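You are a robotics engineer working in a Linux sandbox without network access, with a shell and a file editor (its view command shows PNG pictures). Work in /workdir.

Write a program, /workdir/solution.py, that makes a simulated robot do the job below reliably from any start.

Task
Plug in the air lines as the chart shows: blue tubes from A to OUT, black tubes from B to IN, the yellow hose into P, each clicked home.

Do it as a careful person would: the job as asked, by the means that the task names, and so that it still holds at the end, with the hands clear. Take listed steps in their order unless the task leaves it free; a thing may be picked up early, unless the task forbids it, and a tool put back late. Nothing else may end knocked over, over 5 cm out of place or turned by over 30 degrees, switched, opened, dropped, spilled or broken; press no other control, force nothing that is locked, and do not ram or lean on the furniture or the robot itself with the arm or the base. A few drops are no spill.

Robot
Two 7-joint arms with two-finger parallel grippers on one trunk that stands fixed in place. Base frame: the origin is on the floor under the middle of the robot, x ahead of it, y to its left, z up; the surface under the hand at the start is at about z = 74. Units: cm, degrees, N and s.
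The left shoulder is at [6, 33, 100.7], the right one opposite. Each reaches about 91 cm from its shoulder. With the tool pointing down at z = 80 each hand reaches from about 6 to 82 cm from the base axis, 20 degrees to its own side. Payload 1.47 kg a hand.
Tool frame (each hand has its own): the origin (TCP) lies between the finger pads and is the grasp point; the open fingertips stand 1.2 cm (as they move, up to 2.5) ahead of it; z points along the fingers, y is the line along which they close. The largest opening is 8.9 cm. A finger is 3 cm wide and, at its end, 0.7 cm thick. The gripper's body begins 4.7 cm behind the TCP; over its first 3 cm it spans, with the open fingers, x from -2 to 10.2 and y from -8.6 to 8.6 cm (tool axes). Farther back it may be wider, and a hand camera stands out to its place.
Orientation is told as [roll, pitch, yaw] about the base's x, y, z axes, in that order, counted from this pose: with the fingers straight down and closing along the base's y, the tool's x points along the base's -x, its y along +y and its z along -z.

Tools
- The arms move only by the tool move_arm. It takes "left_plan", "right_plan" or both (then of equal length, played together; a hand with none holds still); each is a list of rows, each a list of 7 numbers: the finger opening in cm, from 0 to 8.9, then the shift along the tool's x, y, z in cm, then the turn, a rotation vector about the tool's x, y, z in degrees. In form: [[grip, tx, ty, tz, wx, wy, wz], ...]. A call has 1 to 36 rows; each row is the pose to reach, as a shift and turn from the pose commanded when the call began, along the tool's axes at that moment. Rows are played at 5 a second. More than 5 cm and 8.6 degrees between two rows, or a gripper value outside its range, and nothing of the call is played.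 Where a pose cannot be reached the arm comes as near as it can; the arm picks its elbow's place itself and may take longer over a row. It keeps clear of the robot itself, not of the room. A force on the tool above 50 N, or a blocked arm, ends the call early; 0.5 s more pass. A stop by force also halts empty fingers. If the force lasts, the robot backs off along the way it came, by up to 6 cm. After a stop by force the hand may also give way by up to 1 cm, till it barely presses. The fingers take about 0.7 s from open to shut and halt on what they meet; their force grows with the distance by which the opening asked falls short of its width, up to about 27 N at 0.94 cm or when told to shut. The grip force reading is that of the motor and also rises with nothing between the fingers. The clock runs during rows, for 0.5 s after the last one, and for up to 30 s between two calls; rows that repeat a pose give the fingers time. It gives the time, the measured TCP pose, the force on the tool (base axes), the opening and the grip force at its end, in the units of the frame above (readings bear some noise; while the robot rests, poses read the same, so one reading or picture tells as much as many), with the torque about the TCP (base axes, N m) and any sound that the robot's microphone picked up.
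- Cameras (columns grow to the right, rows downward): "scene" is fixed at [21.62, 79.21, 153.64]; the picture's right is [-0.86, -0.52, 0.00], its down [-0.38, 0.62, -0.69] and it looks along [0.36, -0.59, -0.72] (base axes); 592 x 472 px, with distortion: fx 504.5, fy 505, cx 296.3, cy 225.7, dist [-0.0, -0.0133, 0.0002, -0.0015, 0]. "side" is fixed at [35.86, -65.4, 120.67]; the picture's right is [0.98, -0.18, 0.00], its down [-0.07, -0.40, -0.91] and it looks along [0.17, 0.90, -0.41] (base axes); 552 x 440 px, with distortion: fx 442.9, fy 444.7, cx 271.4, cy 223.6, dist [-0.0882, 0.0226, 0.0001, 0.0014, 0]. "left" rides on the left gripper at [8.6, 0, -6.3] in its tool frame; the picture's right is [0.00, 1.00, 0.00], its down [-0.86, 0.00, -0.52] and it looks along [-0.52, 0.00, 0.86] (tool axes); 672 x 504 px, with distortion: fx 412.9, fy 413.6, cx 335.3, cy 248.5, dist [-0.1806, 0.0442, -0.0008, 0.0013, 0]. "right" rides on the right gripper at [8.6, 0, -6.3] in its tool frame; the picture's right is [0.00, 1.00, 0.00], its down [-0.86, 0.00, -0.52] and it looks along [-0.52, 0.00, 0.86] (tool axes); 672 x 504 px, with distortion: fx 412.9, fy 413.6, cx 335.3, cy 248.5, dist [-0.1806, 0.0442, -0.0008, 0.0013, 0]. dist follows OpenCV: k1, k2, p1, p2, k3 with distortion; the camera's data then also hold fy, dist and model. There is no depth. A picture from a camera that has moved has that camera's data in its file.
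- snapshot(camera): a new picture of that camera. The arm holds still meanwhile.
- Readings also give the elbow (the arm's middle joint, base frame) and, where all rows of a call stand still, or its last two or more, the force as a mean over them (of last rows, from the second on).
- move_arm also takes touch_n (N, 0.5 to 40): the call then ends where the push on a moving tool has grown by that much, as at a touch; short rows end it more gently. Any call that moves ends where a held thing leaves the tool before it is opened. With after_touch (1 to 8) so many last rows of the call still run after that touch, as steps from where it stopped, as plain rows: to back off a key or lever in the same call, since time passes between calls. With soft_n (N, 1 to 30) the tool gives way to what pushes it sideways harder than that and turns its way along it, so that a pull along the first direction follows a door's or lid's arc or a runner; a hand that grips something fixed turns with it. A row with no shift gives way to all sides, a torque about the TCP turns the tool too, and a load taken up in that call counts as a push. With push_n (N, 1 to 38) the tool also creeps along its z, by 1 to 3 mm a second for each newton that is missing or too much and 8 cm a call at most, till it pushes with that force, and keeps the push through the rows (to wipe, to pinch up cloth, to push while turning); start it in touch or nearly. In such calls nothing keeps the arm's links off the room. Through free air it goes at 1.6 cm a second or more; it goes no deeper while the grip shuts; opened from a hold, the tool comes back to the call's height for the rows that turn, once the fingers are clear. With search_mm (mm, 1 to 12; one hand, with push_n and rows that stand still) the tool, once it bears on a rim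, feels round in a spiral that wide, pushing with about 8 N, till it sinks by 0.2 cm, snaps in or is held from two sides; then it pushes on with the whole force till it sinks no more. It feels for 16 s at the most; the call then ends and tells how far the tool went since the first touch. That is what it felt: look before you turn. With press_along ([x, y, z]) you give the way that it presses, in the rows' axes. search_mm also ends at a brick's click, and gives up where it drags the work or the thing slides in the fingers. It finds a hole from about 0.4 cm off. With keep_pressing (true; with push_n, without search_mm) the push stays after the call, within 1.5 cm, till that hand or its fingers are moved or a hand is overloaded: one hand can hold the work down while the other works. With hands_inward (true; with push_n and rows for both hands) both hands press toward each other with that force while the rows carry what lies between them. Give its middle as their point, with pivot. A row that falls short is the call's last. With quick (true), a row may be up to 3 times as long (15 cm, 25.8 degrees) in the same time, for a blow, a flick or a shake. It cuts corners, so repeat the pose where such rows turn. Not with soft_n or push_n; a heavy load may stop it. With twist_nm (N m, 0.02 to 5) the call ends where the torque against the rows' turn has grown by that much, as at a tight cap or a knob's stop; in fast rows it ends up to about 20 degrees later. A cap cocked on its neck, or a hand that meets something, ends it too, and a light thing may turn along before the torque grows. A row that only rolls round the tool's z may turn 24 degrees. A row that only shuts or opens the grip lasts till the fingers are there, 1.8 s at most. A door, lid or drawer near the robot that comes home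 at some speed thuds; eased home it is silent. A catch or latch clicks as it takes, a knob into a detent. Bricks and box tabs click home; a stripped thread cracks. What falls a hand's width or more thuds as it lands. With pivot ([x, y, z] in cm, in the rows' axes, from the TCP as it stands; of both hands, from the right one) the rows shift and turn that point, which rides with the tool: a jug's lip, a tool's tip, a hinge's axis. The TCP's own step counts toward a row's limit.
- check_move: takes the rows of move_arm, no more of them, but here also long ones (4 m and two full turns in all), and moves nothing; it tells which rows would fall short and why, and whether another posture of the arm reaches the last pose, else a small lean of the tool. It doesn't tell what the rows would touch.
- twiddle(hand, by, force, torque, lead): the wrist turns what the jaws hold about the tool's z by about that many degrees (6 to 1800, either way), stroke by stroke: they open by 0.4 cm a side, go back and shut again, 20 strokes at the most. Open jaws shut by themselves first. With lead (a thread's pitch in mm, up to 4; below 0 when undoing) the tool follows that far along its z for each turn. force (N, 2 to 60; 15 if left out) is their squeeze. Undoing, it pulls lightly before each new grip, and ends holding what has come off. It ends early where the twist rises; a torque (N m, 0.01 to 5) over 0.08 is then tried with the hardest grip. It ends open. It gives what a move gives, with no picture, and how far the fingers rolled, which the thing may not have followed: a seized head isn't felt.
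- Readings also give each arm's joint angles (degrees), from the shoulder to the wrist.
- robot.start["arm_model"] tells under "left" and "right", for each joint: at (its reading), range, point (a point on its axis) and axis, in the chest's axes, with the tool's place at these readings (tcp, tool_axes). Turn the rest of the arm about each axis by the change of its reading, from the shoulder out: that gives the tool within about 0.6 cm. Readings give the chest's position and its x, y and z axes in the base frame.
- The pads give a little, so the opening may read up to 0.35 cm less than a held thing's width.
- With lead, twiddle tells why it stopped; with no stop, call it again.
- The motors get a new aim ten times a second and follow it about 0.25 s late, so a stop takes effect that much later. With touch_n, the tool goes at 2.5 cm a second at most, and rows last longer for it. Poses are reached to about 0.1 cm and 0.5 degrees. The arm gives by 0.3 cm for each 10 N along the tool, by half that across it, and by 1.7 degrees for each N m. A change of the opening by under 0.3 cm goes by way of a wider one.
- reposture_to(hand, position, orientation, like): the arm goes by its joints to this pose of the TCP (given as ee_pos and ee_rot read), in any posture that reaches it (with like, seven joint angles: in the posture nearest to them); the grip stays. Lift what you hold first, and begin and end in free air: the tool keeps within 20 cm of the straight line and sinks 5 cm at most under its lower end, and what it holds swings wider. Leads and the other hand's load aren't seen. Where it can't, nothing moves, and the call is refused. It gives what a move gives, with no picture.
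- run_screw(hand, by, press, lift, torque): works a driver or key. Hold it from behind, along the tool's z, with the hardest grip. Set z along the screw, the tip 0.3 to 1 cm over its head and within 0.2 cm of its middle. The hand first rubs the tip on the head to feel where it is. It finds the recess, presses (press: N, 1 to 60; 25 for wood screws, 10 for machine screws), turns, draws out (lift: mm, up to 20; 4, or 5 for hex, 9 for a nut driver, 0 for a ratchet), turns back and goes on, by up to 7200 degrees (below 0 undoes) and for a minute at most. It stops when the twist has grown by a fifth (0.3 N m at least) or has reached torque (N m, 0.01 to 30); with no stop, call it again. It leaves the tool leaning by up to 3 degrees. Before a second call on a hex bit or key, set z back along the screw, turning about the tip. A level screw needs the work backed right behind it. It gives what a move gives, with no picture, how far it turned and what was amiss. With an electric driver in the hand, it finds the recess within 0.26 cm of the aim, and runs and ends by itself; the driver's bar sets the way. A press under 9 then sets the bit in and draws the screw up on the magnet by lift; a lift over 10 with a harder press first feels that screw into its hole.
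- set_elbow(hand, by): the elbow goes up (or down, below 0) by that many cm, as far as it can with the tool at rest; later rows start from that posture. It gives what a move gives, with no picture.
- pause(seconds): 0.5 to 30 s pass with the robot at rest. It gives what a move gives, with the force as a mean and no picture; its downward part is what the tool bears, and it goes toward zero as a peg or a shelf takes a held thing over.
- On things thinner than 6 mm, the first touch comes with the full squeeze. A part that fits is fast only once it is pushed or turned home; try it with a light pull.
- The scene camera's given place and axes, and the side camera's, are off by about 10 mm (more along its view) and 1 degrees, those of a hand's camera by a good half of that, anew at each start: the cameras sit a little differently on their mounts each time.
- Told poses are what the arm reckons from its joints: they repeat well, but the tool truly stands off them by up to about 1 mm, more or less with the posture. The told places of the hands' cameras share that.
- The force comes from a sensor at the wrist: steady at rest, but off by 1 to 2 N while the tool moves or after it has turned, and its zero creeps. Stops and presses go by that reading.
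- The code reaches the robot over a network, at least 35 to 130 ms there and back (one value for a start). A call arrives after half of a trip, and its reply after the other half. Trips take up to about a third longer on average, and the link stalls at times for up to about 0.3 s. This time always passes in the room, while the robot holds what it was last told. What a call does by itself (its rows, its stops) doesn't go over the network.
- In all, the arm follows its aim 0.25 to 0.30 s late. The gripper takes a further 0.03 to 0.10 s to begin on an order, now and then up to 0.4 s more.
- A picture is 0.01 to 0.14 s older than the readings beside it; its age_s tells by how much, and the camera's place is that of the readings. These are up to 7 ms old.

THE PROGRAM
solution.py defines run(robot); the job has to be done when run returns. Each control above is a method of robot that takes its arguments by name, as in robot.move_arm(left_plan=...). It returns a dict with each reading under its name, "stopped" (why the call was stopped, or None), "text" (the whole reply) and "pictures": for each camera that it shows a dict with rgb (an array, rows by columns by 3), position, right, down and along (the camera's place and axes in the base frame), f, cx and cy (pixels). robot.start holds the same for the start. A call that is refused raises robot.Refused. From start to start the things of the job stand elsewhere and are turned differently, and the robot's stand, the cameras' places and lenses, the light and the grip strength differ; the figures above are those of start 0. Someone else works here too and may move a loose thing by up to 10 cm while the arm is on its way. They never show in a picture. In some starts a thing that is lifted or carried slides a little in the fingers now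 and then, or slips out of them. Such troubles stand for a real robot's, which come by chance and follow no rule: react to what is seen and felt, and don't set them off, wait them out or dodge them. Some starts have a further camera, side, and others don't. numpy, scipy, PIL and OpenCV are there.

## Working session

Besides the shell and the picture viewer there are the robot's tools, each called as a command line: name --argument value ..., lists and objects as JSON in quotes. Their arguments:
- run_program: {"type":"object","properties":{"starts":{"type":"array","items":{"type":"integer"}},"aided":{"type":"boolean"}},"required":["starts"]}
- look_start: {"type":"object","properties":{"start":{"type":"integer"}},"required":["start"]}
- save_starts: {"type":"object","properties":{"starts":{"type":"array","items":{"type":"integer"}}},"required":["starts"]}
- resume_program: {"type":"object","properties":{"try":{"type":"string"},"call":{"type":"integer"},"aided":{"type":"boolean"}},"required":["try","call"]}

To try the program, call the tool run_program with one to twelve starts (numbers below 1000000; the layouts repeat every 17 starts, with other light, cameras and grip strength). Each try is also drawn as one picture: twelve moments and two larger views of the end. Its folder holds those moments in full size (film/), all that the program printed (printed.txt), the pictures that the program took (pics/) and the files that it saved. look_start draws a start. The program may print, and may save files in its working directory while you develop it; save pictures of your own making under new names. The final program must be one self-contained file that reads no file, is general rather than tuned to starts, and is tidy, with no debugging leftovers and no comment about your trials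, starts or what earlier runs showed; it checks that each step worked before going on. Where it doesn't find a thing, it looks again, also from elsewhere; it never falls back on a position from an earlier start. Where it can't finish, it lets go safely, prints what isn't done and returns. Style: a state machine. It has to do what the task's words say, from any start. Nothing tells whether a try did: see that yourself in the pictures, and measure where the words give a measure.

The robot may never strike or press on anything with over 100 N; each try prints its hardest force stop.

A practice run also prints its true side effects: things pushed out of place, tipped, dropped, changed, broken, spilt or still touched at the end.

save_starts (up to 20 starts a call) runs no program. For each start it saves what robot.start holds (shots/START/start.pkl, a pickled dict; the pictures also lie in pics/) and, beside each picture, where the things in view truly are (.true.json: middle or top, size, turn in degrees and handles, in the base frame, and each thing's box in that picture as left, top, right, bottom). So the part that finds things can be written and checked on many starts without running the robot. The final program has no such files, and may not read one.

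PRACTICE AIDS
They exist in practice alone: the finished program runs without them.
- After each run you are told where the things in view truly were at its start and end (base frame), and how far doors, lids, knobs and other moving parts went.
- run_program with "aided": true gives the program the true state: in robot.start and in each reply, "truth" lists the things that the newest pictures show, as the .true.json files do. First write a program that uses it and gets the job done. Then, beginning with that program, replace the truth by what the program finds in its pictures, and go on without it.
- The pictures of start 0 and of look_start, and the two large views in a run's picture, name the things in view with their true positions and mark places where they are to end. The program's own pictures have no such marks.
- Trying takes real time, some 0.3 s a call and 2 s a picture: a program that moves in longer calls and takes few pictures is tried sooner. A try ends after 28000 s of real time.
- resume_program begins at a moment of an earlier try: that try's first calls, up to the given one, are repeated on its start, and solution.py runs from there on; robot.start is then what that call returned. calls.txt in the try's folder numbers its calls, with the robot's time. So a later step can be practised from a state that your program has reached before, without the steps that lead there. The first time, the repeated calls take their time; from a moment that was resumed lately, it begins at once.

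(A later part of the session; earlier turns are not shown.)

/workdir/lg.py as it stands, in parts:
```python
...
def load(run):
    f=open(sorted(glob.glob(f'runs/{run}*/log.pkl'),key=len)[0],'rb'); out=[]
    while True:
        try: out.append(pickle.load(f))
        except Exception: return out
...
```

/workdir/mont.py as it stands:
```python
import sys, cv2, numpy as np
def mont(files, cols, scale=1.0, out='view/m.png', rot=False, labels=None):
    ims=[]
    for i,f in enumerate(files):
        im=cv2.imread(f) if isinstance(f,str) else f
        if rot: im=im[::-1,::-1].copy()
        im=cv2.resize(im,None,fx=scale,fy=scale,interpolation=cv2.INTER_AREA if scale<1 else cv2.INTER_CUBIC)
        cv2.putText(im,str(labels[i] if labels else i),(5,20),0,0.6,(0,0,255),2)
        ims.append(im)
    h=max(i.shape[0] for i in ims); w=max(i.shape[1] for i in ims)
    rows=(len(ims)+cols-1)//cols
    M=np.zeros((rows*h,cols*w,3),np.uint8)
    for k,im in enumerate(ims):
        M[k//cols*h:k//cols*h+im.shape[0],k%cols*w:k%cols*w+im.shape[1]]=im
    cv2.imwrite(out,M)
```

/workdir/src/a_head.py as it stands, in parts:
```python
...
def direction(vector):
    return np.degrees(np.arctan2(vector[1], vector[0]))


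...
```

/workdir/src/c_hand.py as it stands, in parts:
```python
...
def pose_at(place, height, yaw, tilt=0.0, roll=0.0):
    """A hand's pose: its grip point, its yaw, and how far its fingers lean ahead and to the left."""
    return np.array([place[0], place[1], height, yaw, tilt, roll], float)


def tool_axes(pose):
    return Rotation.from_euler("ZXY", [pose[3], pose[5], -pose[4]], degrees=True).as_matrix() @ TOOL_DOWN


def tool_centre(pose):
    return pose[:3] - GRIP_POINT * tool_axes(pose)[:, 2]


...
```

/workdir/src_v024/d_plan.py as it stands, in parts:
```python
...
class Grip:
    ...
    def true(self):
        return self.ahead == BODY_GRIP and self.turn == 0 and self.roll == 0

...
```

run_program --starts '[240,241,243,244,245,247,249,250,251,252,255,256]'

```text
start 240: the program ran to its end; ended at 588 s after 269 calls; force stops 0; side effects: none; picture: runs/065_start240/film.png
truly, at the start (base frame, cm): blue air tube middle [32.1, 8.9, 74.4]; blue air plug middle [34.7, -13.2, 74.7], turned -173.0 degrees; blue air plug middle [29.5, 31.1, 74.7], turned 7.0 degrees; black air tube middle [54.4, 28.7, 74.4]; black air plug middle [56.7, 6.5, 74.7], turned -174.0 degrees; black air plug middle [51.7, 50.9, 74.7], turned 6.0 degrees; blue air tube middle [46.6, 11.6, 74.4]; blue air plug middle [44.9, -10.6, 74.7], turned 176.0 degrees; blue air plug middle [47.9, 34.0, 74.7], turned -4.0 degrees; black air tube middle [51.7, 20.5, 74.4]; black air plug middle [53.8, -1.8, 74.7], turned -175.0 degrees; black air plug middle [49.5, 42.7, 74.7], turned 5.0 degrees; yellow air hose middle [46.2, -25.8, 74.8]; yellow air plug middle [55.7, -15.5, 74.8], turned -88.0 degrees
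truly, at the end (base frame, cm): blue air tube middle [47.6, -4.3, 76.9]; blue air plug middle [58.8, -11.0, 79.8], turned -89.0 degrees; blue air plug middle [58.8, 0.2, 79.8], turned -91.0 degrees; black air tube middle [47.2, 26.0, 77.7]; black air plug middle [58.9, 31.0, 79.8], turned -90.0 degrees; black air plug middle [58.8, 19.8, 79.8], turned -89.0 degrees; blue air tube middle [49.5, 28.8, 78.1]; blue air plug middle [58.8, 15.0, 79.8], turned -91.0 degrees; blue air plug middle [58.9, 43.0, 79.8], turned -90.0 degrees; black air tube middle [49.9, -8.3, 78.2]; black air plug middle [58.8, -23.0, 79.8], turned -91.0 degrees; black air plug middle [58.8, 5.0, 79.8], turned -90.0 degrees; yellow air hose middle [51.8, -12.0, 77.7]; yellow air plug middle [58.8, 9.9, 79.8], turned -86.0 degrees; white bottle middle [56.7, -90.5, 85.0], turned -61.0 degrees
All air lines are plugged in.

start 241: the program ran to its end; ended at 562 s after 262 calls; force stops 0; side effects: none; picture: runs/065_start241/film.png
truly, at the start (base frame, cm): blue air tube middle [32.4, 32.5, 74.4]; blue air plug middle [35.3, 10.3, 74.7], turned -173.0 degrees; blue air plug middle [29.6, 54.7, 74.7], turned 7.0 degrees; black air tube middle [45.7, 44.4, 74.4]; black air plug middle [42.7, 22.3, 74.7], turned 173.0 degrees; black air plug middle [48.4, 66.6, 74.7], turned -7.0 degrees; blue air tube middle [47.5, 24.7, 74.4]; blue air plug middle [44.9, 2.6, 74.7], turned 173.0 degrees; blue air plug middle [49.7, 47.0, 74.7], turned -6.0 degrees; black air tube middle [56.7, 39.3, 74.4]; black air plug middle [58.4, 17.1, 74.7], turned -176.0 degrees; black air plug middle [55.0, 61.6, 74.7], turned 4.0 degrees; yellow air hose middle [44.8, -12.1, 74.8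]; yellow air plug middle [51.6, 0.9, 74.8], turned -95.0 degrees
truly, at the end (base frame, cm): blue air tube middle [49.4, 44.5, 78.2]; blue air plug middle [58.9, 58.0, 79.8], turned -90.0 degrees; blue air plug middle [58.9, 30.0, 79.8], turned -91.0 degrees; black air tube middle [49.8, 6.6, 78.2]; black air plug middle [58.8, -8.0, 79.8], turned -90.0 degrees; black air plug middle [58.9, 20.0, 79.8], turned -89.0 degrees; blue air tube middle [47.8, 8.9, 76.9]; blue air plug middle [58.8, 4.0, 79.8], turned -90.0 degrees; blue air plug middle [58.8, 15.2, 79.8], turned -91.0 degrees; black air tube middle [47.3, 39.6, 77.9]; black air plug middle [58.9, 46.0, 79.8], turned -90.0 degrees; black air plug middle [58.8, 34.8, 79.8], turned -90.0 degrees; yellow air hose middle [51.9, 2.6, 77.6]; yellow air plug middle [58.8, 24.9, 79.8], turned -88.0 degrees; white bottle middle [56.7, -75.5, 85.0], turned -61.0 degrees; white bottle middle [56.4, -80.7, 85.0], turned -90.0 degrees
All air lines are plugged in.

start 243: the program ran to its end; ended at 602 s after 282 calls; force stops 0; side effects: none; picture: runs/065_start243/film.png
truly, at the start (base frame, cm): blue air tube middle [36.9, 10.4, 74.4]; blue air plug middle [37.9, -11.9, 74.7], turned -178.0 degrees; blue air plug middle [36.0, 32.8, 74.7], turned 2.0 degrees; black air tube middle [39.9, 23.6, 74.4]; black air plug middle [41.7, 1.3, 74.7], turned -175.0 degrees; black air plug middle [37.7, 45.9, 74.7], turned 5.0 degrees; blue air tube middle [56.5, 17.1, 74.4]; blue air plug middle [56.1, -5.2, 74.7], turned 180.0 degrees; blue air plug middle [56.4, 39.5, 74.7], turned 0.0 degrees; black air tube middle [52.0, 20.8, 74.4]; black air plug middle [52.3, -1.5, 74.7], turned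 -179.0 degrees; black air plug middle [51.7, 43.2, 74.7], turned 1.0 degrees; yellow air hose middle [46.7, -27.9, 74.8]; yellow air plug middle [57.1, -19.3, 74.8], turned -84.0 degrees
truly, at the end (base frame, cm): blue air tube middle [47.6, -4.3, 76.9]; blue air plug middle [58.8, -11.0, 79.8], turned -90.0 degrees; blue air plug middle [58.8, 0.2, 79.8], turned -90.0 degrees; black air tube middle [47.2, 25.9, 77.8]; black air plug middle [58.9, 31.0, 79.8], turned -90.0 degrees; black air plug middle [58.8, 19.8, 79.8], turned -89.0 degrees; blue air tube middle [49.2, 28.7, 78.0]; blue air plug middle [58.9, 43.0, 79.8], turned -90.0 degrees; blue air plug middle [58.9, 15.0, 79.8], turned -91.0 degrees; black air tube middle [49.8, -8.3, 78.2]; black air plug middle [58.8, -23.0, 79.8], turned -91.0 degrees; black air plug middle [58.8, 5.0, 79.8], turned -90.0 degrees; yellow air hose middle [51.8, -12.1, 77.7]; yellow air plug middle [58.8, 9.8, 79.8], turned -86.0 degrees; white bottle middle [56.7, -90.5, 85.0], turned -61.0 degrees
All air lines are plugged in.

start 244: the program ran to its end; ended at 731 s after 318 calls; force stops 0; side effects: none; picture: runs/065_start244/film.png
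truly, at the start (base frame, cm): blue air tube middle [43.6, 25.7, 74.4]; blue air plug middle [39.3, 3.7, 74.7], turned 171.0 degrees; blue air plug middle [48.9, 47.4, 74.7], turned -13.0 degrees; black air tube middle [43.9, 11.7, 74.4]; black air plug middle [39.9, -10.3, 74.7], turned 171.0 degrees; black air plug middle [46.8, 33.9, 74.7], turned -4.0 degrees; blue air tube middle [59.4, 15.6, 74.4]; blue air plug middle [64.0, -6.0, 74.7], turned -175.0 degrees; blue air plug middle [49.6, 35.3, 74.7], turned 33.0 degrees; black air tube middle [56.8, 18.2, 74.6]; black air plug middle [57.0, -4.0, 74.7], turned -175.0 degrees; black air plug middle [57.8, 40.5, 74.7], turned -3.0 degrees; yellow air hose middle [51.9, -24.2, 74.8]; yellow air plug middle [62.3, -13.8, 74.8], turned -91.0 degrees
truly, at the end (base frame, cm): blue air tube middle [52.6, -4.3, 77.0]; blue air plug middle [63.8, -11.0, 79.8], turned -89.0 degrees; blue air plug middle [63.8, 0.2, 79.8], turned -91.0 degrees; black air tube middle [55.0, -8.0, 78.4]; black air plug middle [63.8, -23.0, 79.8], turned -91.0 degrees; black air plug middle [63.8, 5.0, 79.8], turned -89.0 degrees; blue air tube middle [54.5, 28.8, 78.1]; blue air plug middle [63.8, 15.0, 79.8], turned -91.0 degrees; blue air plug middle [63.8, 43.0, 79.8], turned -89.0 degrees; black air tube middle [52.3, 24.5, 77.8]; black air plug middle [63.8, 31.0, 79.8], turned -90.0 degrees; black air plug middle [63.8, 19.8, 79.8], turned -90.0 degrees; yellow air hose middle [57.0, -12.0, 77.8]; yellow air plug middle [63.8, 9.9, 79.8], turned -86.0 degrees
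All air lines are plugged in.

start 245: the program ran to its end; ended at 581 s after 258 calls; force stops 0; side effects: none; picture: runs/065_start245/film.png
truly, at the start (base frame, cm): blue air tube middle [39.8, 28.7, 74.5]; blue air plug middle [37.3, 6.6, 74.8], turned 173.0 degrees; blue air plug middle [41.4, 51.0, 74.7], turned -3.0 degrees; black air tube middle [37.0, 15.6, 74.4]; black air plug middle [41.9, -6.3, 74.7], turned -167.0 degrees; black air plug middle [31.8, 37.3, 74.7], turned 13.0 degrees; blue air tube middle [44.4, 8.7, 74.4]; blue air plug middle [43.5, -13.6, 74.7], turned 178.0 degrees; blue air plug middle [44.8, 31.1, 74.7], turned -2.0 degrees; black air tube middle [50.2, 20.4, 74.4]; black air plug middle [53.3, -1.7, 74.7], turned -172.0 degrees; black air plug middle [47.1, 42.6, 74.7], turned 8.0 degrees; yellow air hose middle [44.0, -27.4, 74.8]; yellow air plug middle [50.3, -16.4, 74.8], turned -84.0 degrees; air line chart middle [82.4, 8.8, 91.6], turned -90.0 degrees
truly, at the end (base frame, cm): blue air tube middle [49.4, 29.5, 78.0]; blue air plug middle [58.9, 43.0, 79.8], turned -90.0 degrees; blue air plug middle [58.9, 15.0, 79.8], turned -91.0 degrees; black air tube middle [47.2, 26.0, 77.7]; black air plug middle [58.9, 31.0, 79.8], turned -91.0 degrees; black air plug middle [58.9, 19.8, 79.8], turned -90.0 degrees; blue air tube middle [47.7, -5.8, 76.8]; blue air plug middle [58.8, -11.1, 79.8], turned -90.0 degrees; blue air plug middle [58.8, 0.2, 79.8], turned -91.0 degrees; black air tube middle [50.0, -8.3, 78.1]; black air plug middle [58.8, -23.0, 79.8], turned -91.0 degrees; black air plug middle [58.8, 5.0, 79.8], turned -90.0 degrees; yellow air hose middle [51.9, -11.9, 77.6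]; yellow air plug middle [58.8, 9.9, 79.8], turned -86.0 degrees; white bottle middle [56.7, -90.5, 85.0], turned -61.0 degrees
All air lines are plugged in.

start 247: the program ran to its end; ended at 614 s after 286 calls; force stops 0; side effects: none; picture: runs/065_start247/film.png
truly, at the start (base frame, cm): blue air tube middle [32.6, 40.1, 74.4]; blue air plug middle [35.2, 17.9, 74.7], turned -173.0 degrees; blue air plug middle [30.1, 62.3, 74.7], turned 7.0 degrees; black air tube middle [38.6, 24.5, 74.4]; black air plug middle [38.5, 2.2, 74.7], turned 180.0 degrees; black air plug middle [38.5, 46.9, 74.7], turned 0.0 degrees; blue air tube middle [49.5, 43.4, 74.5]; blue air plug middle [50.7, 21.2, 74.8], turned -171.0 degrees; blue air plug middle [49.0, 65.8, 74.7], turned 0.0 degrees; black air tube middle [50.4, 31.3, 74.4]; black air plug middle [48.5, 9.1, 74.7], turned 176.0 degrees; black air plug middle [52.4, 53.6, 74.7], turned -5.0 degrees; yellow air hose middle [39.6, -13.1, 74.8]; yellow air plug middle [47.0, -4.5, 74.8], turned -93.0 degrees
truly, at the end (base frame, cm): blue air tube middle [44.3, 44.6, 78.1]; blue air plug middle [53.8, 58.0, 79.8], turned -90.0 degrees; blue air plug middle [53.8, 30.0, 79.8], turned -91.0 degrees; black air tube middle [42.2, 41.1, 77.8]; black air plug middle [53.8, 46.0, 79.8], turned -90.0 degrees; black air plug middle [53.8, 34.8, 79.8], turned -90.0 degrees; blue air tube middle [42.8, 8.9, 76.8]; blue air plug middle [53.8, 4.0, 79.8], turned -90.0 degrees; blue air plug middle [53.8, 15.2, 79.8], turned -90.0 degrees; black air tube middle [44.9, 6.8, 78.1]; black air plug middle [53.8, -8.0, 79.8], turned -91.0 degrees; black air plug middle [53.8, 20.0, 79.8], turned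 -89.0 degrees; yellow air hose middle [46.9, 3.1, 77.6]; yellow air plug middle [53.8, 24.9, 79.8], turned -86.0 degrees; white bottle middle [51.7, -75.5, 85.0], turned -61.0 degrees; white bottle middle [51.5, -80.7, 85.0], turned -90.0 degrees
All air lines are plugged in.

start 249: the program ran to its end; ended at 604 s after 273 calls; force stops 0; side effects: none; picture: runs/065_start249/film.png
truly, at the start (base frame, cm): blue air tube middle [40.4, 18.1, 74.4]; blue air plug middle [41.3, -4.3, 74.7], turned -178.0 degrees; blue air plug middle [39.6, 40.4, 74.7], turned 2.0 degrees; black air tube middle [45.5, 5.8, 74.4]; black air plug middle [44.4, -16.6, 74.7], turned 178.0 degrees; black air plug middle [46.3, 28.1, 74.7], turned -2.0 degrees; blue air tube middle [60.2, 20.8, 74.4]; blue air plug middle [63.6, -1.2, 74.7], turned -171.0 degrees; blue air plug middle [55.9, 42.8, 74.7], turned 10.0 degrees; black air tube middle [58.8, 10.8, 74.4]; black air plug middle [59.7, -11.5, 74.7], turned -178.0 degrees; black air plug middle [58.7, 33.2, 74.8], turned 0.0 degrees; yellow air hose middle [50.7, -29.2, 74.8]; yellow air plug middle [59.3, -18.5, 74.8], turned -95.0 degrees
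truly, at the end (base frame, cm): blue air tube middle [52.6, -9.1, 76.9]; blue air plug middle [63.8, -16.0, 79.8], turned -90.0 degrees; blue air plug middle [63.8, -4.8, 79.8], turned -91.0 degrees; black air tube middle [52.2, 21.0, 77.8]; black air plug middle [63.9, 26.0, 79.8], turned -90.0 degrees; black air plug middle [63.8, 14.8, 79.8], turned -90.0 degrees; blue air tube middle [54.2, 23.8, 78.0]; blue air plug middle [63.9, 38.0, 79.8], turned -90.0 degrees; blue air plug middle [63.8, 10.0, 79.8], turned -91.0 degrees; black air tube middle [55.0, -13.4, 77.5]; black air plug middle [63.8, -28.0, 79.8], turned -91.0 degrees; black air plug middle [63.8, 0.0, 79.8], turned -90.0 degrees; yellow air hose middle [56.9, -17.0, 77.4]; yellow air plug middle [63.8, 4.9, 79.8], turned -86.0 degrees
All air lines are plugged in.

start 250: the program ran to its end; ended at 635 s after 299 calls; force stops 0; side effects: none; picture: runs/065_start250/film.png
truly, at the start (base frame, cm): blue air tube middle [29.0, 13.2, 74.4]; blue air plug middle [33.2, -8.7, 74.7], turned -169.0 degrees; blue air plug middle [24.8, 35.2, 74.7], turned 11.0 degrees; black air tube middle [39.3, 29.3, 74.4]; black air plug middle [37.5, 7.0, 74.7], turned 176.0 degrees; black air plug middle [40.7, 51.6, 74.7], turned -4.0 degrees; blue air tube middle [47.9, 19.6, 74.4]; blue air plug middle [42.1, -1.9, 74.7], turned 167.0 degrees; blue air plug middle [52.3, 41.4, 74.7], turned -9.0 degrees; black air tube middle [46.5, 28.1, 74.5]; black air plug middle [49.9, 6.2, 74.8], turned -166.0 degrees; black air plug middle [45.9, 50.5, 74.7], turned -3.0 degrees; yellow air hose middle [41.7, -21.6, 74.8]; yellow air plug middle [52.2, -14.2, 74.8], turned -97.0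 degrees
truly, at the end (base frame, cm): blue air tube middle [44.3, 34.5, 78.3]; blue air plug middle [53.8, 20.0, 79.8], turned -91.0 degrees; blue air plug middle [53.9, 48.0, 79.8], turned -89.0 degrees; black air tube middle [45.0, -3.0, 78.3]; black air plug middle [53.8, -18.0, 79.8], turned -90.0 degrees; black air plug middle [53.8, 10.0, 79.8], turned -90.0 degrees; blue air tube middle [42.4, -0.9, 76.8]; blue air plug middle [53.7, 5.2, 79.8], turned -90.0 degrees; blue air plug middle [53.8, -6.0, 79.8], turned -90.0 degrees; black air tube middle [42.3, 31.1, 78.3]; black air plug middle [53.9, 36.0, 79.8], turned 89.0 degrees; black air plug middle [53.8, 24.8, 79.8], turned 92.0 degrees; yellow air hose middle [46.9, -7.0, 77.8]; yellow air plug middle [53.8, 14.9, 79.8], turned -86.0 degrees; white bottle middle [51.7, -85.5, 85.0], turned -61.0 degrees; white bottle middle [51.4, -90.7, 85.0], turned -90.0 degrees
All air lines are plugged in.

start 251: the program ran to its end; ended at 602 s after 272 calls; force stops 0; side effects: none; picture: runs/065_start251/film.png
truly, at the start (base frame, cm): blue air tube middle [43.4, 21.8, 74.4]; blue air plug middle [38.9, -0.1, 74.7], turned 168.0 degrees; blue air plug middle [48.0, 43.6, 74.7], turned -12.0 degrees; black air tube middle [44.2, 2.8, 74.4]; black air plug middle [40.3, -19.2, 74.7], turned 170.0 degrees; black air plug middle [47.8, 24.8, 74.7], turned -10.0 degrees; blue air tube middle [53.4, 17.0, 74.4]; blue air plug middle [53.3, -5.3, 74.7], turned -180.0 degrees; blue air plug middle [53.1, 39.4, 74.7], turned 0.0 degrees; black air tube middle [61.2, 23.7, 74.4]; black air plug middle [59.1, 1.5, 74.7], turned 174.0 degrees; black air plug middle [63.4, 45.9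, 74.7], turned -6.0 degrees; yellow air hose middle [50.7, -32.6, 74.8]; yellow air plug middle [59.6, -22.7, 74.8], turned -83.0 degrees
truly, at the end (base frame, cm): blue air tube middle [54.3, 24.5, 78.1]; blue air plug middle [63.8, 38.0, 79.8], turned -90.0 degrees; blue air plug middle [63.8, 10.0, 79.8], turned -91.0 degrees; black air tube middle [55.0, -13.0, 77.5]; black air plug middle [63.8, -28.0, 79.8], turned -91.0 degrees; black air plug middle [63.8, 0.0, 79.8], turned -89.0 degrees; blue air tube middle [52.6, -10.4, 76.9]; blue air plug middle [63.8, -16.0, 79.8], turned -90.0 degrees; blue air plug middle [63.8, -4.8, 79.8], turned -90.0 degrees; black air tube middle [52.2, 19.6, 78.1]; black air plug middle [63.8, 26.0, 79.8], turned -90.0 degrees; black air plug middle [63.8, 14.8, 79.8], turned -89.0 degrees; yellow air hose middle [56.9, -17.1, 77.5]; yellow air plug middle [63.8, 4.9, 79.8], turned -86.0 degrees
All air lines are plugged in.

start 252: the program ran to its end; ended at 600 s after 278 calls; force stops 0; side effects: none; picture: runs/065_start252/film.png
truly, at the start (base frame, cm): blue air tube middle [34.3, 23.5, 74.4]; blue air plug middle [34.9, 1.2, 74.7], turned -179.0 degrees; blue air plug middle [33.8, 45.9, 74.7], turned 1.0 degrees; black air tube middle [52.2, 23.5, 74.4]; black air plug middle [55.3, 1.4, 74.7], turned -174.0 degrees; black air plug middle [47.8, 45.4, 74.7], turned 12.0 degrees; blue air tube middle [42.6, 17.1, 74.4]; blue air plug middle [46.7, -4.9, 74.7], turned -169.0 degrees; blue air plug middle [38.1, 39.0, 74.7], turned 11.0 degrees; black air tube middle [58.0, 8.4, 74.4]; black air plug middle [59.1, -13.9, 74.7], turned -177.0 degrees; black air plug middle [56.7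, 30.7, 74.7], turned 3.0 degrees; yellow air hose middle [46.4, -26.8, 74.8]; yellow air plug middle [56.4, -19.3, 74.8], turned -97.0 degrees
truly, at the end (base frame, cm): blue air tube middle [47.6, -4.3, 76.9]; blue air plug middle [58.8, -11.0, 79.8], turned -90.0 degrees; blue air plug middle [58.8, 0.2, 79.8], turned -90.0 degrees; black air tube middle [47.2, 26.1, 77.8]; black air plug middle [58.9, 31.0, 79.8], turned -90.0 degrees; black air plug middle [58.8, 19.8, 79.8], turned -90.0 degrees; blue air tube middle [49.2, 28.7, 78.1]; blue air plug middle [58.9, 43.0, 79.8], turned -90.0 degrees; blue air plug middle [58.8, 15.0, 79.8], turned -91.0 degrees; black air tube middle [49.9, -8.3, 78.2]; black air plug middle [58.8, -23.0, 79.8], turned -91.0 degrees; black air plug middle [58.8, 5.0, 79.8], turned -90.0 degrees; yellow air hose middle [51.8, -12.0, 77.7]; yellow air plug middle [58.8, 9.8, 79.8], turned -86.0 degrees; white bottle middle [56.7, -90.5, 85.0], turned -61.0 degrees
All air lines are plugged in.

start 255: the program ran to its end; ended at 573 s after 263 calls; force stops 0; side effects: none; picture: runs/065_start255/film.png
truly, at the start (base frame, cm): blue air tube middle [38.3, 25.3, 74.4]; blue air plug middle [42.6, 3.3, 74.7], turned -169.0 degrees; blue air plug middle [34.1, 47.2, 74.7], turned 11.0 degrees; black air tube middle [57.2, 34.5, 74.4]; black air plug middle [61.0, 12.5, 74.7], turned -174.0 degrees; black air plug middle [51.8, 56.1, 74.7], turned 14.0 degrees; blue air tube middle [46.9, 12.9, 74.4]; blue air plug middle [43.3, -9.1, 74.7], turned 171.0 degrees; blue air plug middle [50.1, 35.0, 74.7], turned -9.0 degrees; black air tube middle [57.6, 27.7, 74.6]; black air plug middle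 [54.4, 5.5, 74.7], turned 169.0 degrees; black air plug middle [59.4, 49.9, 74.7], turned -3.0 degrees; yellow air hose middle [50.8, -20.2, 74.8]; yellow air plug middle [59.6, -9.3, 74.8], turned -90.0 degrees
truly, at the end (base frame, cm): blue air tube middle [54.4, 34.6, 78.1]; blue air plug middle [63.9, 48.0, 79.8], turned -90.0 degrees; blue air plug middle [63.9, 20.0, 79.8], turned -91.0 degrees; black air tube middle [52.2, 30.9, 77.8]; black air plug middle [63.9, 36.0, 79.8], turned -90.0 degrees; black air plug middle [63.8, 24.8, 79.8], turned -89.0 degrees; blue air tube middle [52.7, -0.8, 76.8]; blue air plug middle [63.8, -6.0, 79.8], turned -90.0 degrees; blue air plug middle [63.8, 5.2, 79.8], turned -90.0 degrees; black air tube middle [54.9, -3.3, 78.1]; black air plug middle [63.8, -18.0, 79.8], turned -91.0 degrees; black air plug middle [63.8, 10.0, 79.8], turned -90.0 degrees; yellow air hose middle [56.9, -7.0, 77.6]; yellow air plug middle [63.8, 14.9, 79.8], turned -86.0 degrees; white bottle middle [61.7, -85.5, 85.0], turned -61.0 degrees
All air lines are plugged in.

start 256: the program ran to its end; ended at 625 s after 286 calls; force stops 0; side effects: none; picture: runs/065_start256/film.png
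truly, at the start (base frame, cm): blue air tube middle [30.3, 30.1, 74.4]; blue air plug middle [32.8, 7.9, 74.7], turned -174.0 degrees; blue air plug middle [27.8, 52.3, 74.7], turned 6.0 degrees; black air tube middle [46.2, 39.7, 74.7]; black air plug middle [43.6, 17.7, 74.7], turned 168.0 degrees; black air plug middle [47.2, 61.8, 74.7], turned -5.0 degrees; blue air tube middle [46.8, 36.4, 74.7]; blue air plug middle [53.7, 15.5, 74.7], turned -156.0 degrees; blue air plug middle [40.5, 57.8, 74.7], turned 21.0 degrees; black air tube middle [50.4, 31.9, 74.4]; black air plug middle [50.1, 9.6, 74.7], turned -179.0 degrees; black air plug middle [50.2, 54.2, 74.7], turned 2.0 degrees; yellow air hose middle [41.5, -10.6, 74.8]; yellow air plug middle [51.5, -1.8, 74.8], turned -97.0 degrees
truly, at the end (base frame, cm): blue air tube middle [42.6, 10.5, 76.8]; blue air plug middle [53.8, 4.0, 79.8], turned -90.0 degrees; blue air plug middle [53.8, 15.2, 79.8], turned -91.0 degrees; black air tube middle [42.2, 39.7, 78.2]; black air plug middle [53.9, 34.8, 79.8], turned 90.0 degrees; black air plug middle [53.9, 46.0, 79.8], turned 90.0 degrees; blue air tube middle [44.2, 43.8, 78.1]; blue air plug middle [53.9, 58.0, 79.8], turned -90.0 degrees; blue air plug middle [53.9, 30.0, 79.8], turned -90.0 degrees; black air tube middle [44.9, 6.7, 78.2]; black air plug middle [53.8, -8.0, 79.8], turned -91.0 degrees; black air plug middle [53.8, 20.0, 79.8], turned -90.0 degrees; yellow air hose middle [46.9, 3.0, 77.6]; yellow air plug middle [53.8, 24.9, 79.8], turned -86.0 degrees; white bottle middle [51.7, -75.5, 85.0], turned -61.0 degrees; white bottle middle [51.4, -80.7, 85.0], turned -90.0 degrees
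All air lines are plugged in.
```

View /workdir/runs/065_start250/film.png

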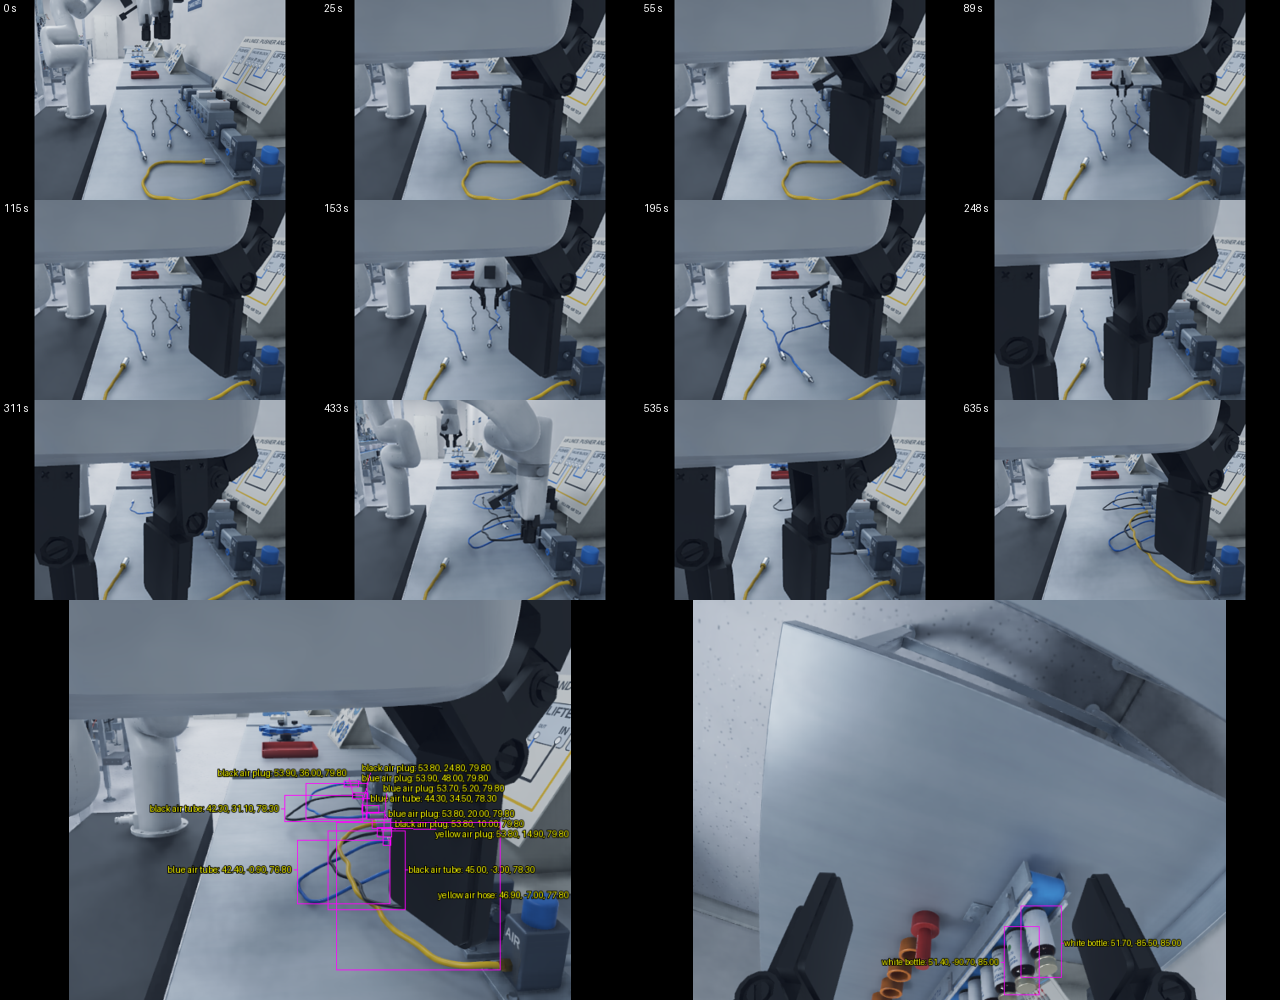

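```bash
cd /workdir; cp -r src src_v065; cp solution.py src_v065/solution_final.py; for d in runs/065*; do echo $d: $(cat $d/printed.txt | tr '\n' '|'); done; ls runs/065_start256 runs/065_start256/film; ls runs/065_start256/pics | tail -4; grep -c -i thud runs/065*/calls.txt; tail -5 runs/065_start256/calls.txt
```

```text
runs/065_start240: All air lines are plugged in.|
runs/065_start241: All air lines are plugged in.|
runs/065_start243: All air lines are plugged in.|
runs/065_start244: All air lines are plugged in.|
runs/065_start245: All air lines are plugged in.|
runs/065_start247: All air lines are plugged in.|
runs/065_start249: All air lines are plugged in.|
runs/065_start250: All air lines are plugged in.|
runs/065_start251: All air lines are plugged in.|
runs/065_start252: All air lines are plugged in.|
runs/065_start255: All air lines are plugged in.|
runs/065_start256: All air lines are plugged in.|
runs/065_start256:
calls.txt
film
film.png
pics
printed.txt
solution.py

runs/065_start256/film:
00_0s.png
01_32s.png
02_65s.png
03_90s.png
04_115s.png
05_151s.png
06_199s.png
07_255s.png
08_322s.png
09_405s.png
10_506s.png
11_625s.png
325_left.json
325_left.png
329_right.json
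329_right.png
runs/065_start240/calls.txt:0
runs/065_start241/calls.txt:0
runs/065_start243/calls.txt:0
runs/065_start244/calls.txt:0
runs/065_start245/calls.txt:0
runs/065_start247/calls.txt:0
runs/065_start249/calls.txt:0
runs/065_start250/calls.txt:0
runs/065_start251/calls.txt:0
runs/065_start252/calls.txt:0
runs/065_start255/calls.txt:0
runs/065_start256/calls.txt:0
282 613.8 s move_arm
283 615.0 s reposture_to
284 620.4 s move_arm
285 620.5 s snapshot
286 625.4 s move_arm
```

```bash
cd /workdir; python3 - <<'E'
import glob,cv2,json,pickle,numpy as np
from mont import mont
ims=[];lab=[]
for s in (250,256,244):
    fs=sorted(glob.glob(f'runs/065_start{s}/pics/*.png'))[-2:]
    fs=sorted(fs,key=lambda f:'right' in f)
    for f in fs: ims.append(cv2.imread(f)[::-1,::-1].copy()); lab.append(s)
mont(ims,2,0.9,'view/a.png',labels=lab)
rows=[]
for f in sorted(glob.glob('runs/0[56]*/pics/000_s*.json'))+sorted(glob.glob('shots/*/pics/*_s*.json')):
    if 'true' in f: continue
    j=json.load(open(f)); rows.append(('side' if 'side' in f else 'scene',*j['position'],*j['along']))
for k in('side','scene'):
    a=np.array([r[1:] for r in rows if r[0]==k]); print(k,len(a),a.min(0).round(1),a.max(0).round(1)); 
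    print(np.unique((a[:,:3]/5).round()*5,axis=0).astype(int).tolist())
E
```

```text
side 104 [-2.350e+01 -1.404e+02  1.081e+02  1.000e-01 -9.000e-01 -1.000e+00] [ 38.6 178.6 180.6   0.7   0.9  -0.2]
[[-25, 160, 135], [-20, -30, 125], [-20, 155, 120], [-20, 155, 150], [-20, 165, 160], [-20, 170, 140], [-20, 170, 150], [-15, -140, 135], [-15, 155, 150], [-10, -135, 130], [-10, -130, 150], [-10, 75, 120], [-10, 130, 135], [-10, 180, 120], [-5, 140, 135], [-5, 165, 125], [-5, 175, 155], [0, -140, 130], [0, -130, 160], [0, -100, 110], [0, 100, 110], [5, -100, 115], [5, -100, 120], [5, 120, 120], [5, 120, 130], [5, 120, 135], [5, 125, 115], [5, 125, 135], [5, 130, 120], [5, 140, 130], [10, -100, 120], [10, -65, 110], [10, -65, 125], [10, -55, 120], [10, -50, 120], [10, -50, 130], [10, 105, 130], [10, 120, 120], [10, 125, 125], [10, 130, 120], [15, -65, 120], [15, 85, 125], [15, 90, 120], [15, 95, 125], [15, 145, 120], [20, -75, 120], [20, -75, 125], [20, -60, 120], [20, -55, 115], [20, 90, 120], [20, 110, 110], [20, 120, 135], [25, -70, 110], [25, -70, 115], [25, -65, 120], [25, -65, 130], [25, -55, 120], [25, 90, 120], [25, 100, 110], [25, 100, 125], [25, 110, 120], [25, 110, 125], [25, 115, 110], [30, -80, 110], [30, -80, 115], [30, -70, 120], [30, -65, 110], [30, -65, 120], [30, -55, 125], [30, 15, 180], [30, 90, 110], [30, 105, 110], [30, 115, 115], [35, -65, 120], [35, -65, 125], [35, 90, 115], [40, -80, 115]]
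scene 104 [-34.4 -89.8 108.1  -0.3  -0.9  -0.9] [ 7.890e+01  1.810e+02  2.092e+02  7.000e-01  1.000e+00 -2.000e-01]
[[-35, 180, 210], [-15, -30, 140], [-5, 70, 145], [-5, 80, 150], [-5, 95, 135], [-5, 155, 190], [0, -85, 155], [0, 105, 170], [5, 90, 145], [5, 100, 170], [10, -90, 155], [10, -75, 110], [10, -60, 135], [10, 75, 135], [10, 115, 160], [15, -65, 115], [15, -60, 140], [15, 115, 155], [20, -70, 110], [20, -65, 110], [20, -60, 110], [20, -55, 115], [20, -55, 120], [20, -40, 150], [20, 80, 150], [20, 80, 155], [20, 85, 145], [20, 85, 165], [20, 105, 170], [20, 120, 155], [20, 130, 160], [25, 80, 150], [25, 85, 140], [25, 110, 110], [30, -80, 110], [30, -75, 110], [30, -75, 115], [30, -70, 110], [30, -65, 110], [30, -65, 145], [30, -55, 110], [30, -55, 145], [30, -50, 155], [30, 75, 150], [30, 85, 145], [30, 90, 110], [30, 90, 140], [30, 95, 115], [30, 105, 135], [35, -75, 110], [35, -70, 115], [35, -70, 120], [35, -60, 140], [35, 80, 145], [35, 85, 145], [35, 105, 140], [40, -75, 115], [40, -70, 110], [40, -60, 140], [40, 75, 160], [40, 80, 150], [40, 95, 140], [50, 115, 180], [55, -30, 170], [55, -25, 165], [55, 90, 160], [55, 100, 145], [60, -55, 135], [60, -35, 155], [60, 85, 150], [60, 100, 140], [65, -20, 165], [65, 55, 165], [65, 60, 165], [65, 70, 165], [65, 75, 150], [65, 90, 150], [70, -50, 150], [70, -45, 155], [75, -50, 150], [80, -45, 155]]
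```

View /workdir/view/a.png

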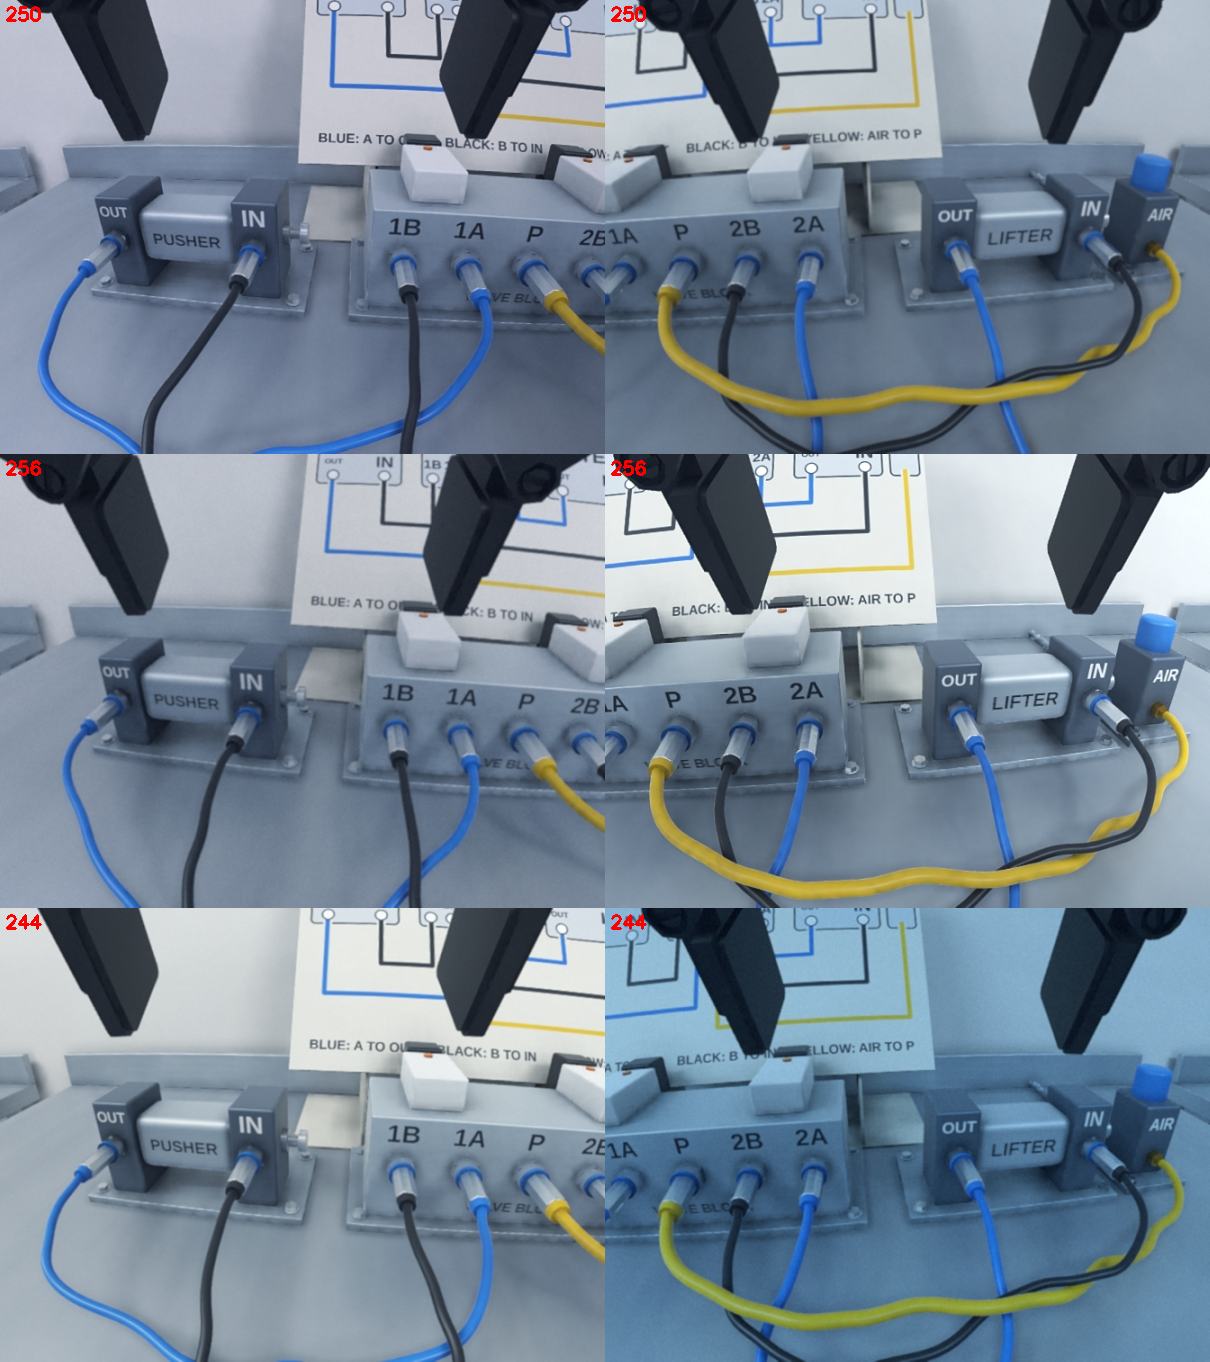

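```bash
cd /workdir; cat > t_park.py <<'E'
import glob,json,numpy as np,kin,solution as s
from collections import defaultdict
C=defaultdict(list)
for f in sorted(glob.glob('runs/0[456]*/pics/000_s*.json')):
    if 'true' in f: continue
    C[f.split('/')[1].split('_')[1]].append(json.load(open(f))['position'])
def chain(h,q):
    m=kin.S['arm_model'][h]; Rm=np.eye(3); t=np.zeros(3); P=[]
    for a,p,d in zip(np.array(m['axis']),np.array(m['point']),np.radians(np.array(q)-m['at'])):
        P.append(Rm@p+t+[0,0,100.71]); r=kin.R.from_rotvec(a/np.linalg.norm(a)*d).as_matrix(); t=t+Rm@(p-r@p); Rm=Rm@r
    return np.array(P+[Rm@m['tcp']+t+[0,0,100.71]])
def arm(h,place):
    sg=1 if h=='left' else -1; p=np.array(place)*[1,sg,1]; pose=s.pose_at(p,p[2],sg*70); b=s.direction(p[:2]-[6,33*sg])
    q,e=kin.ik(h,s.tool_centre(pose),s.tool_axes(pose),np.array([-sg*b,0,0,110,0,80,sg*(sg*70-b)-180.]))
    P=chain(h,q); return np.concatenate([np.linspace(a,b,12) for a,b in zip(P,P[1:])]),q,P
cands=[(30,62,103),(56,60,103)]
for h in('right','left'):
    A=[arm(h,c) for c in cands]
    for a in A: print(a[1].round(),a[2].round().tolist())
    sg=1 if h=='left' else -1; out=[]
    for k,cams in C.items():
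        cams=np.array(cams); true=[np.linalg.norm(a[0][:,None]-cams,axis=2).min() for a in A]
        est=[min(np.linalg.norm((np.linspace([6,33*sg,100.7],np.array(c)*[1,sg,1],8)+[0,0,15])[:,None]-cams,axis=2).min(),20) for c in cands]
        out.append((round(true[0]),round(true[1]),int(np.argmax(est)),k))
    out.sort(); print(h,len(out),sum(o[2] for o in out),[o for o in out if o[0]<20 or o[2]])
E
python3 t_park.py
```

```text
[ -50.  -20.    0.  124.    0.   76. -160.] [[6.0, -33.0, 101.0], [6.0, -33.0, 101.0], [-0.0, -25.0, 128.0], [3.0, -29.0, 130.0], [25.0, -56.0, 129.0], [25.0, -56.0, 129.0], [30.0, -62.0, 120.0], [30.0, -62.0, 105.0]]
[ -28.   18.    0.   80.    0.   81. -138.] [[6.0, -33.0, 101.0], [6.0, -33.0, 101.0], [14.0, -37.0, 129.0], [18.0, -40.0, 127.0], [49.0, -56.0, 129.0], [49.0, -56.0, 129.0], [56.0, -60.0, 120.0], [56.0, -60.0, 105.0]]
right 108 53 [(2, 10, 1, 'start146'), (4, 12, 1, 'start222'), (4, 18, 1, 'start161'), (5, 27, 1, 'start170'), (6, 21, 1, 'start42'), (7, 6, 0, 'start173'), (7, 16, 1, 'start27'), (7, 17, 1, 'start0'), (7, 17, 1, 'start157'), (7, 22, 1, 'start6'), (7, 26, 1, 'start250'), (8, 13, 1, 'start162'), (8, 17, 1, 'start185'), (8, 25, 1, 'start205'), (9, 19, 1, 'start144'), (9, 27, 1, 'start134'), (10, 16, 1, 'start188'), (10, 18, 1, 'start136'), (10, 20, 1, 'start125'), (10, 24, 1, 'start129'), (10, 27, 1, 'start172'), (10, 29, 1, 'start159'), (11, 13, 0, 'start137'), (11, 18, 1, 'start255'), (11, 20, 1, 'start193'), (11, 23, 1, 'start126'), (11, 28, 1, 'start133'), (11, 28, 1, 'start158'), (11, 30, 1, 'start167'), (11, 30, 1, 'start176'), (12, 20, 1, 'start174'), (12, 22, 1, 'start244'), (12, 27, 1, 'start252'), (12, 29, 1, 'start168'), (12, 30, 1, 'start151'), (12, 30, 1, 'start152'), (13, 19, 1, 'start140'), (13, 19, 1,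 'start20'), (13, 22, 1, 'start142'), (14, 12, 0, 'start148'), (14, 17, 0, 'start150'), (14, 18, 1, 'start9'), (14, 23, 1, 'start48'), (14, 25, 1, 'start121'), (14, 25, 1, 'start130'), (14, 26, 1, 'start50'), (14, 30, 1, 'start28'), (15, 17, 0, 'start46'), (15, 24, 0, 'start45'), (15, 28, 1, 'start13'), (15, 29, 1, 'start141'), (16, 19, 0, 'start39'), (16, 26, 1, 'start36'), (16, 30, 1, 'start164'), (16, 30, 1, 'start30'), (17, 22, 0, 'start249'), (17, 25, 1, 'start33'), (18, 24, 1, 'start131'), (18, 25, 1, 'start31'), (18, 31, 1, 'start166'), (19, 33, 0, 'start43'), (21, 29, 1, 'start165')]
[ -50.  -20.   -0.  124.    0.   76. -160.] [[6.0, 33.0, 101.0], [6.0, 33.0, 101.0], [-0.0, 25.0, 128.0], [3.0, 29.0, 130.0], [25.0, 56.0, 129.0], [25.0, 56.0, 129.0], [30.0, 62.0, 120.0], [30.0, 62.0, 105.0]]
[ -28.   18.   -0.   80.    0.   81. -138.] [[6.0, 33.0, 101.0], [6.0, 33.0, 101.0], [14.0, 37.0, 129.0], [18.0, 40.0, 127.0], [49.0, 56.0, 129.0], [49.0, 56.0, 129.0], [56.0, 60.0, 120.0], [56.0, 60.0, 105.0]]
left 108 0 []
```

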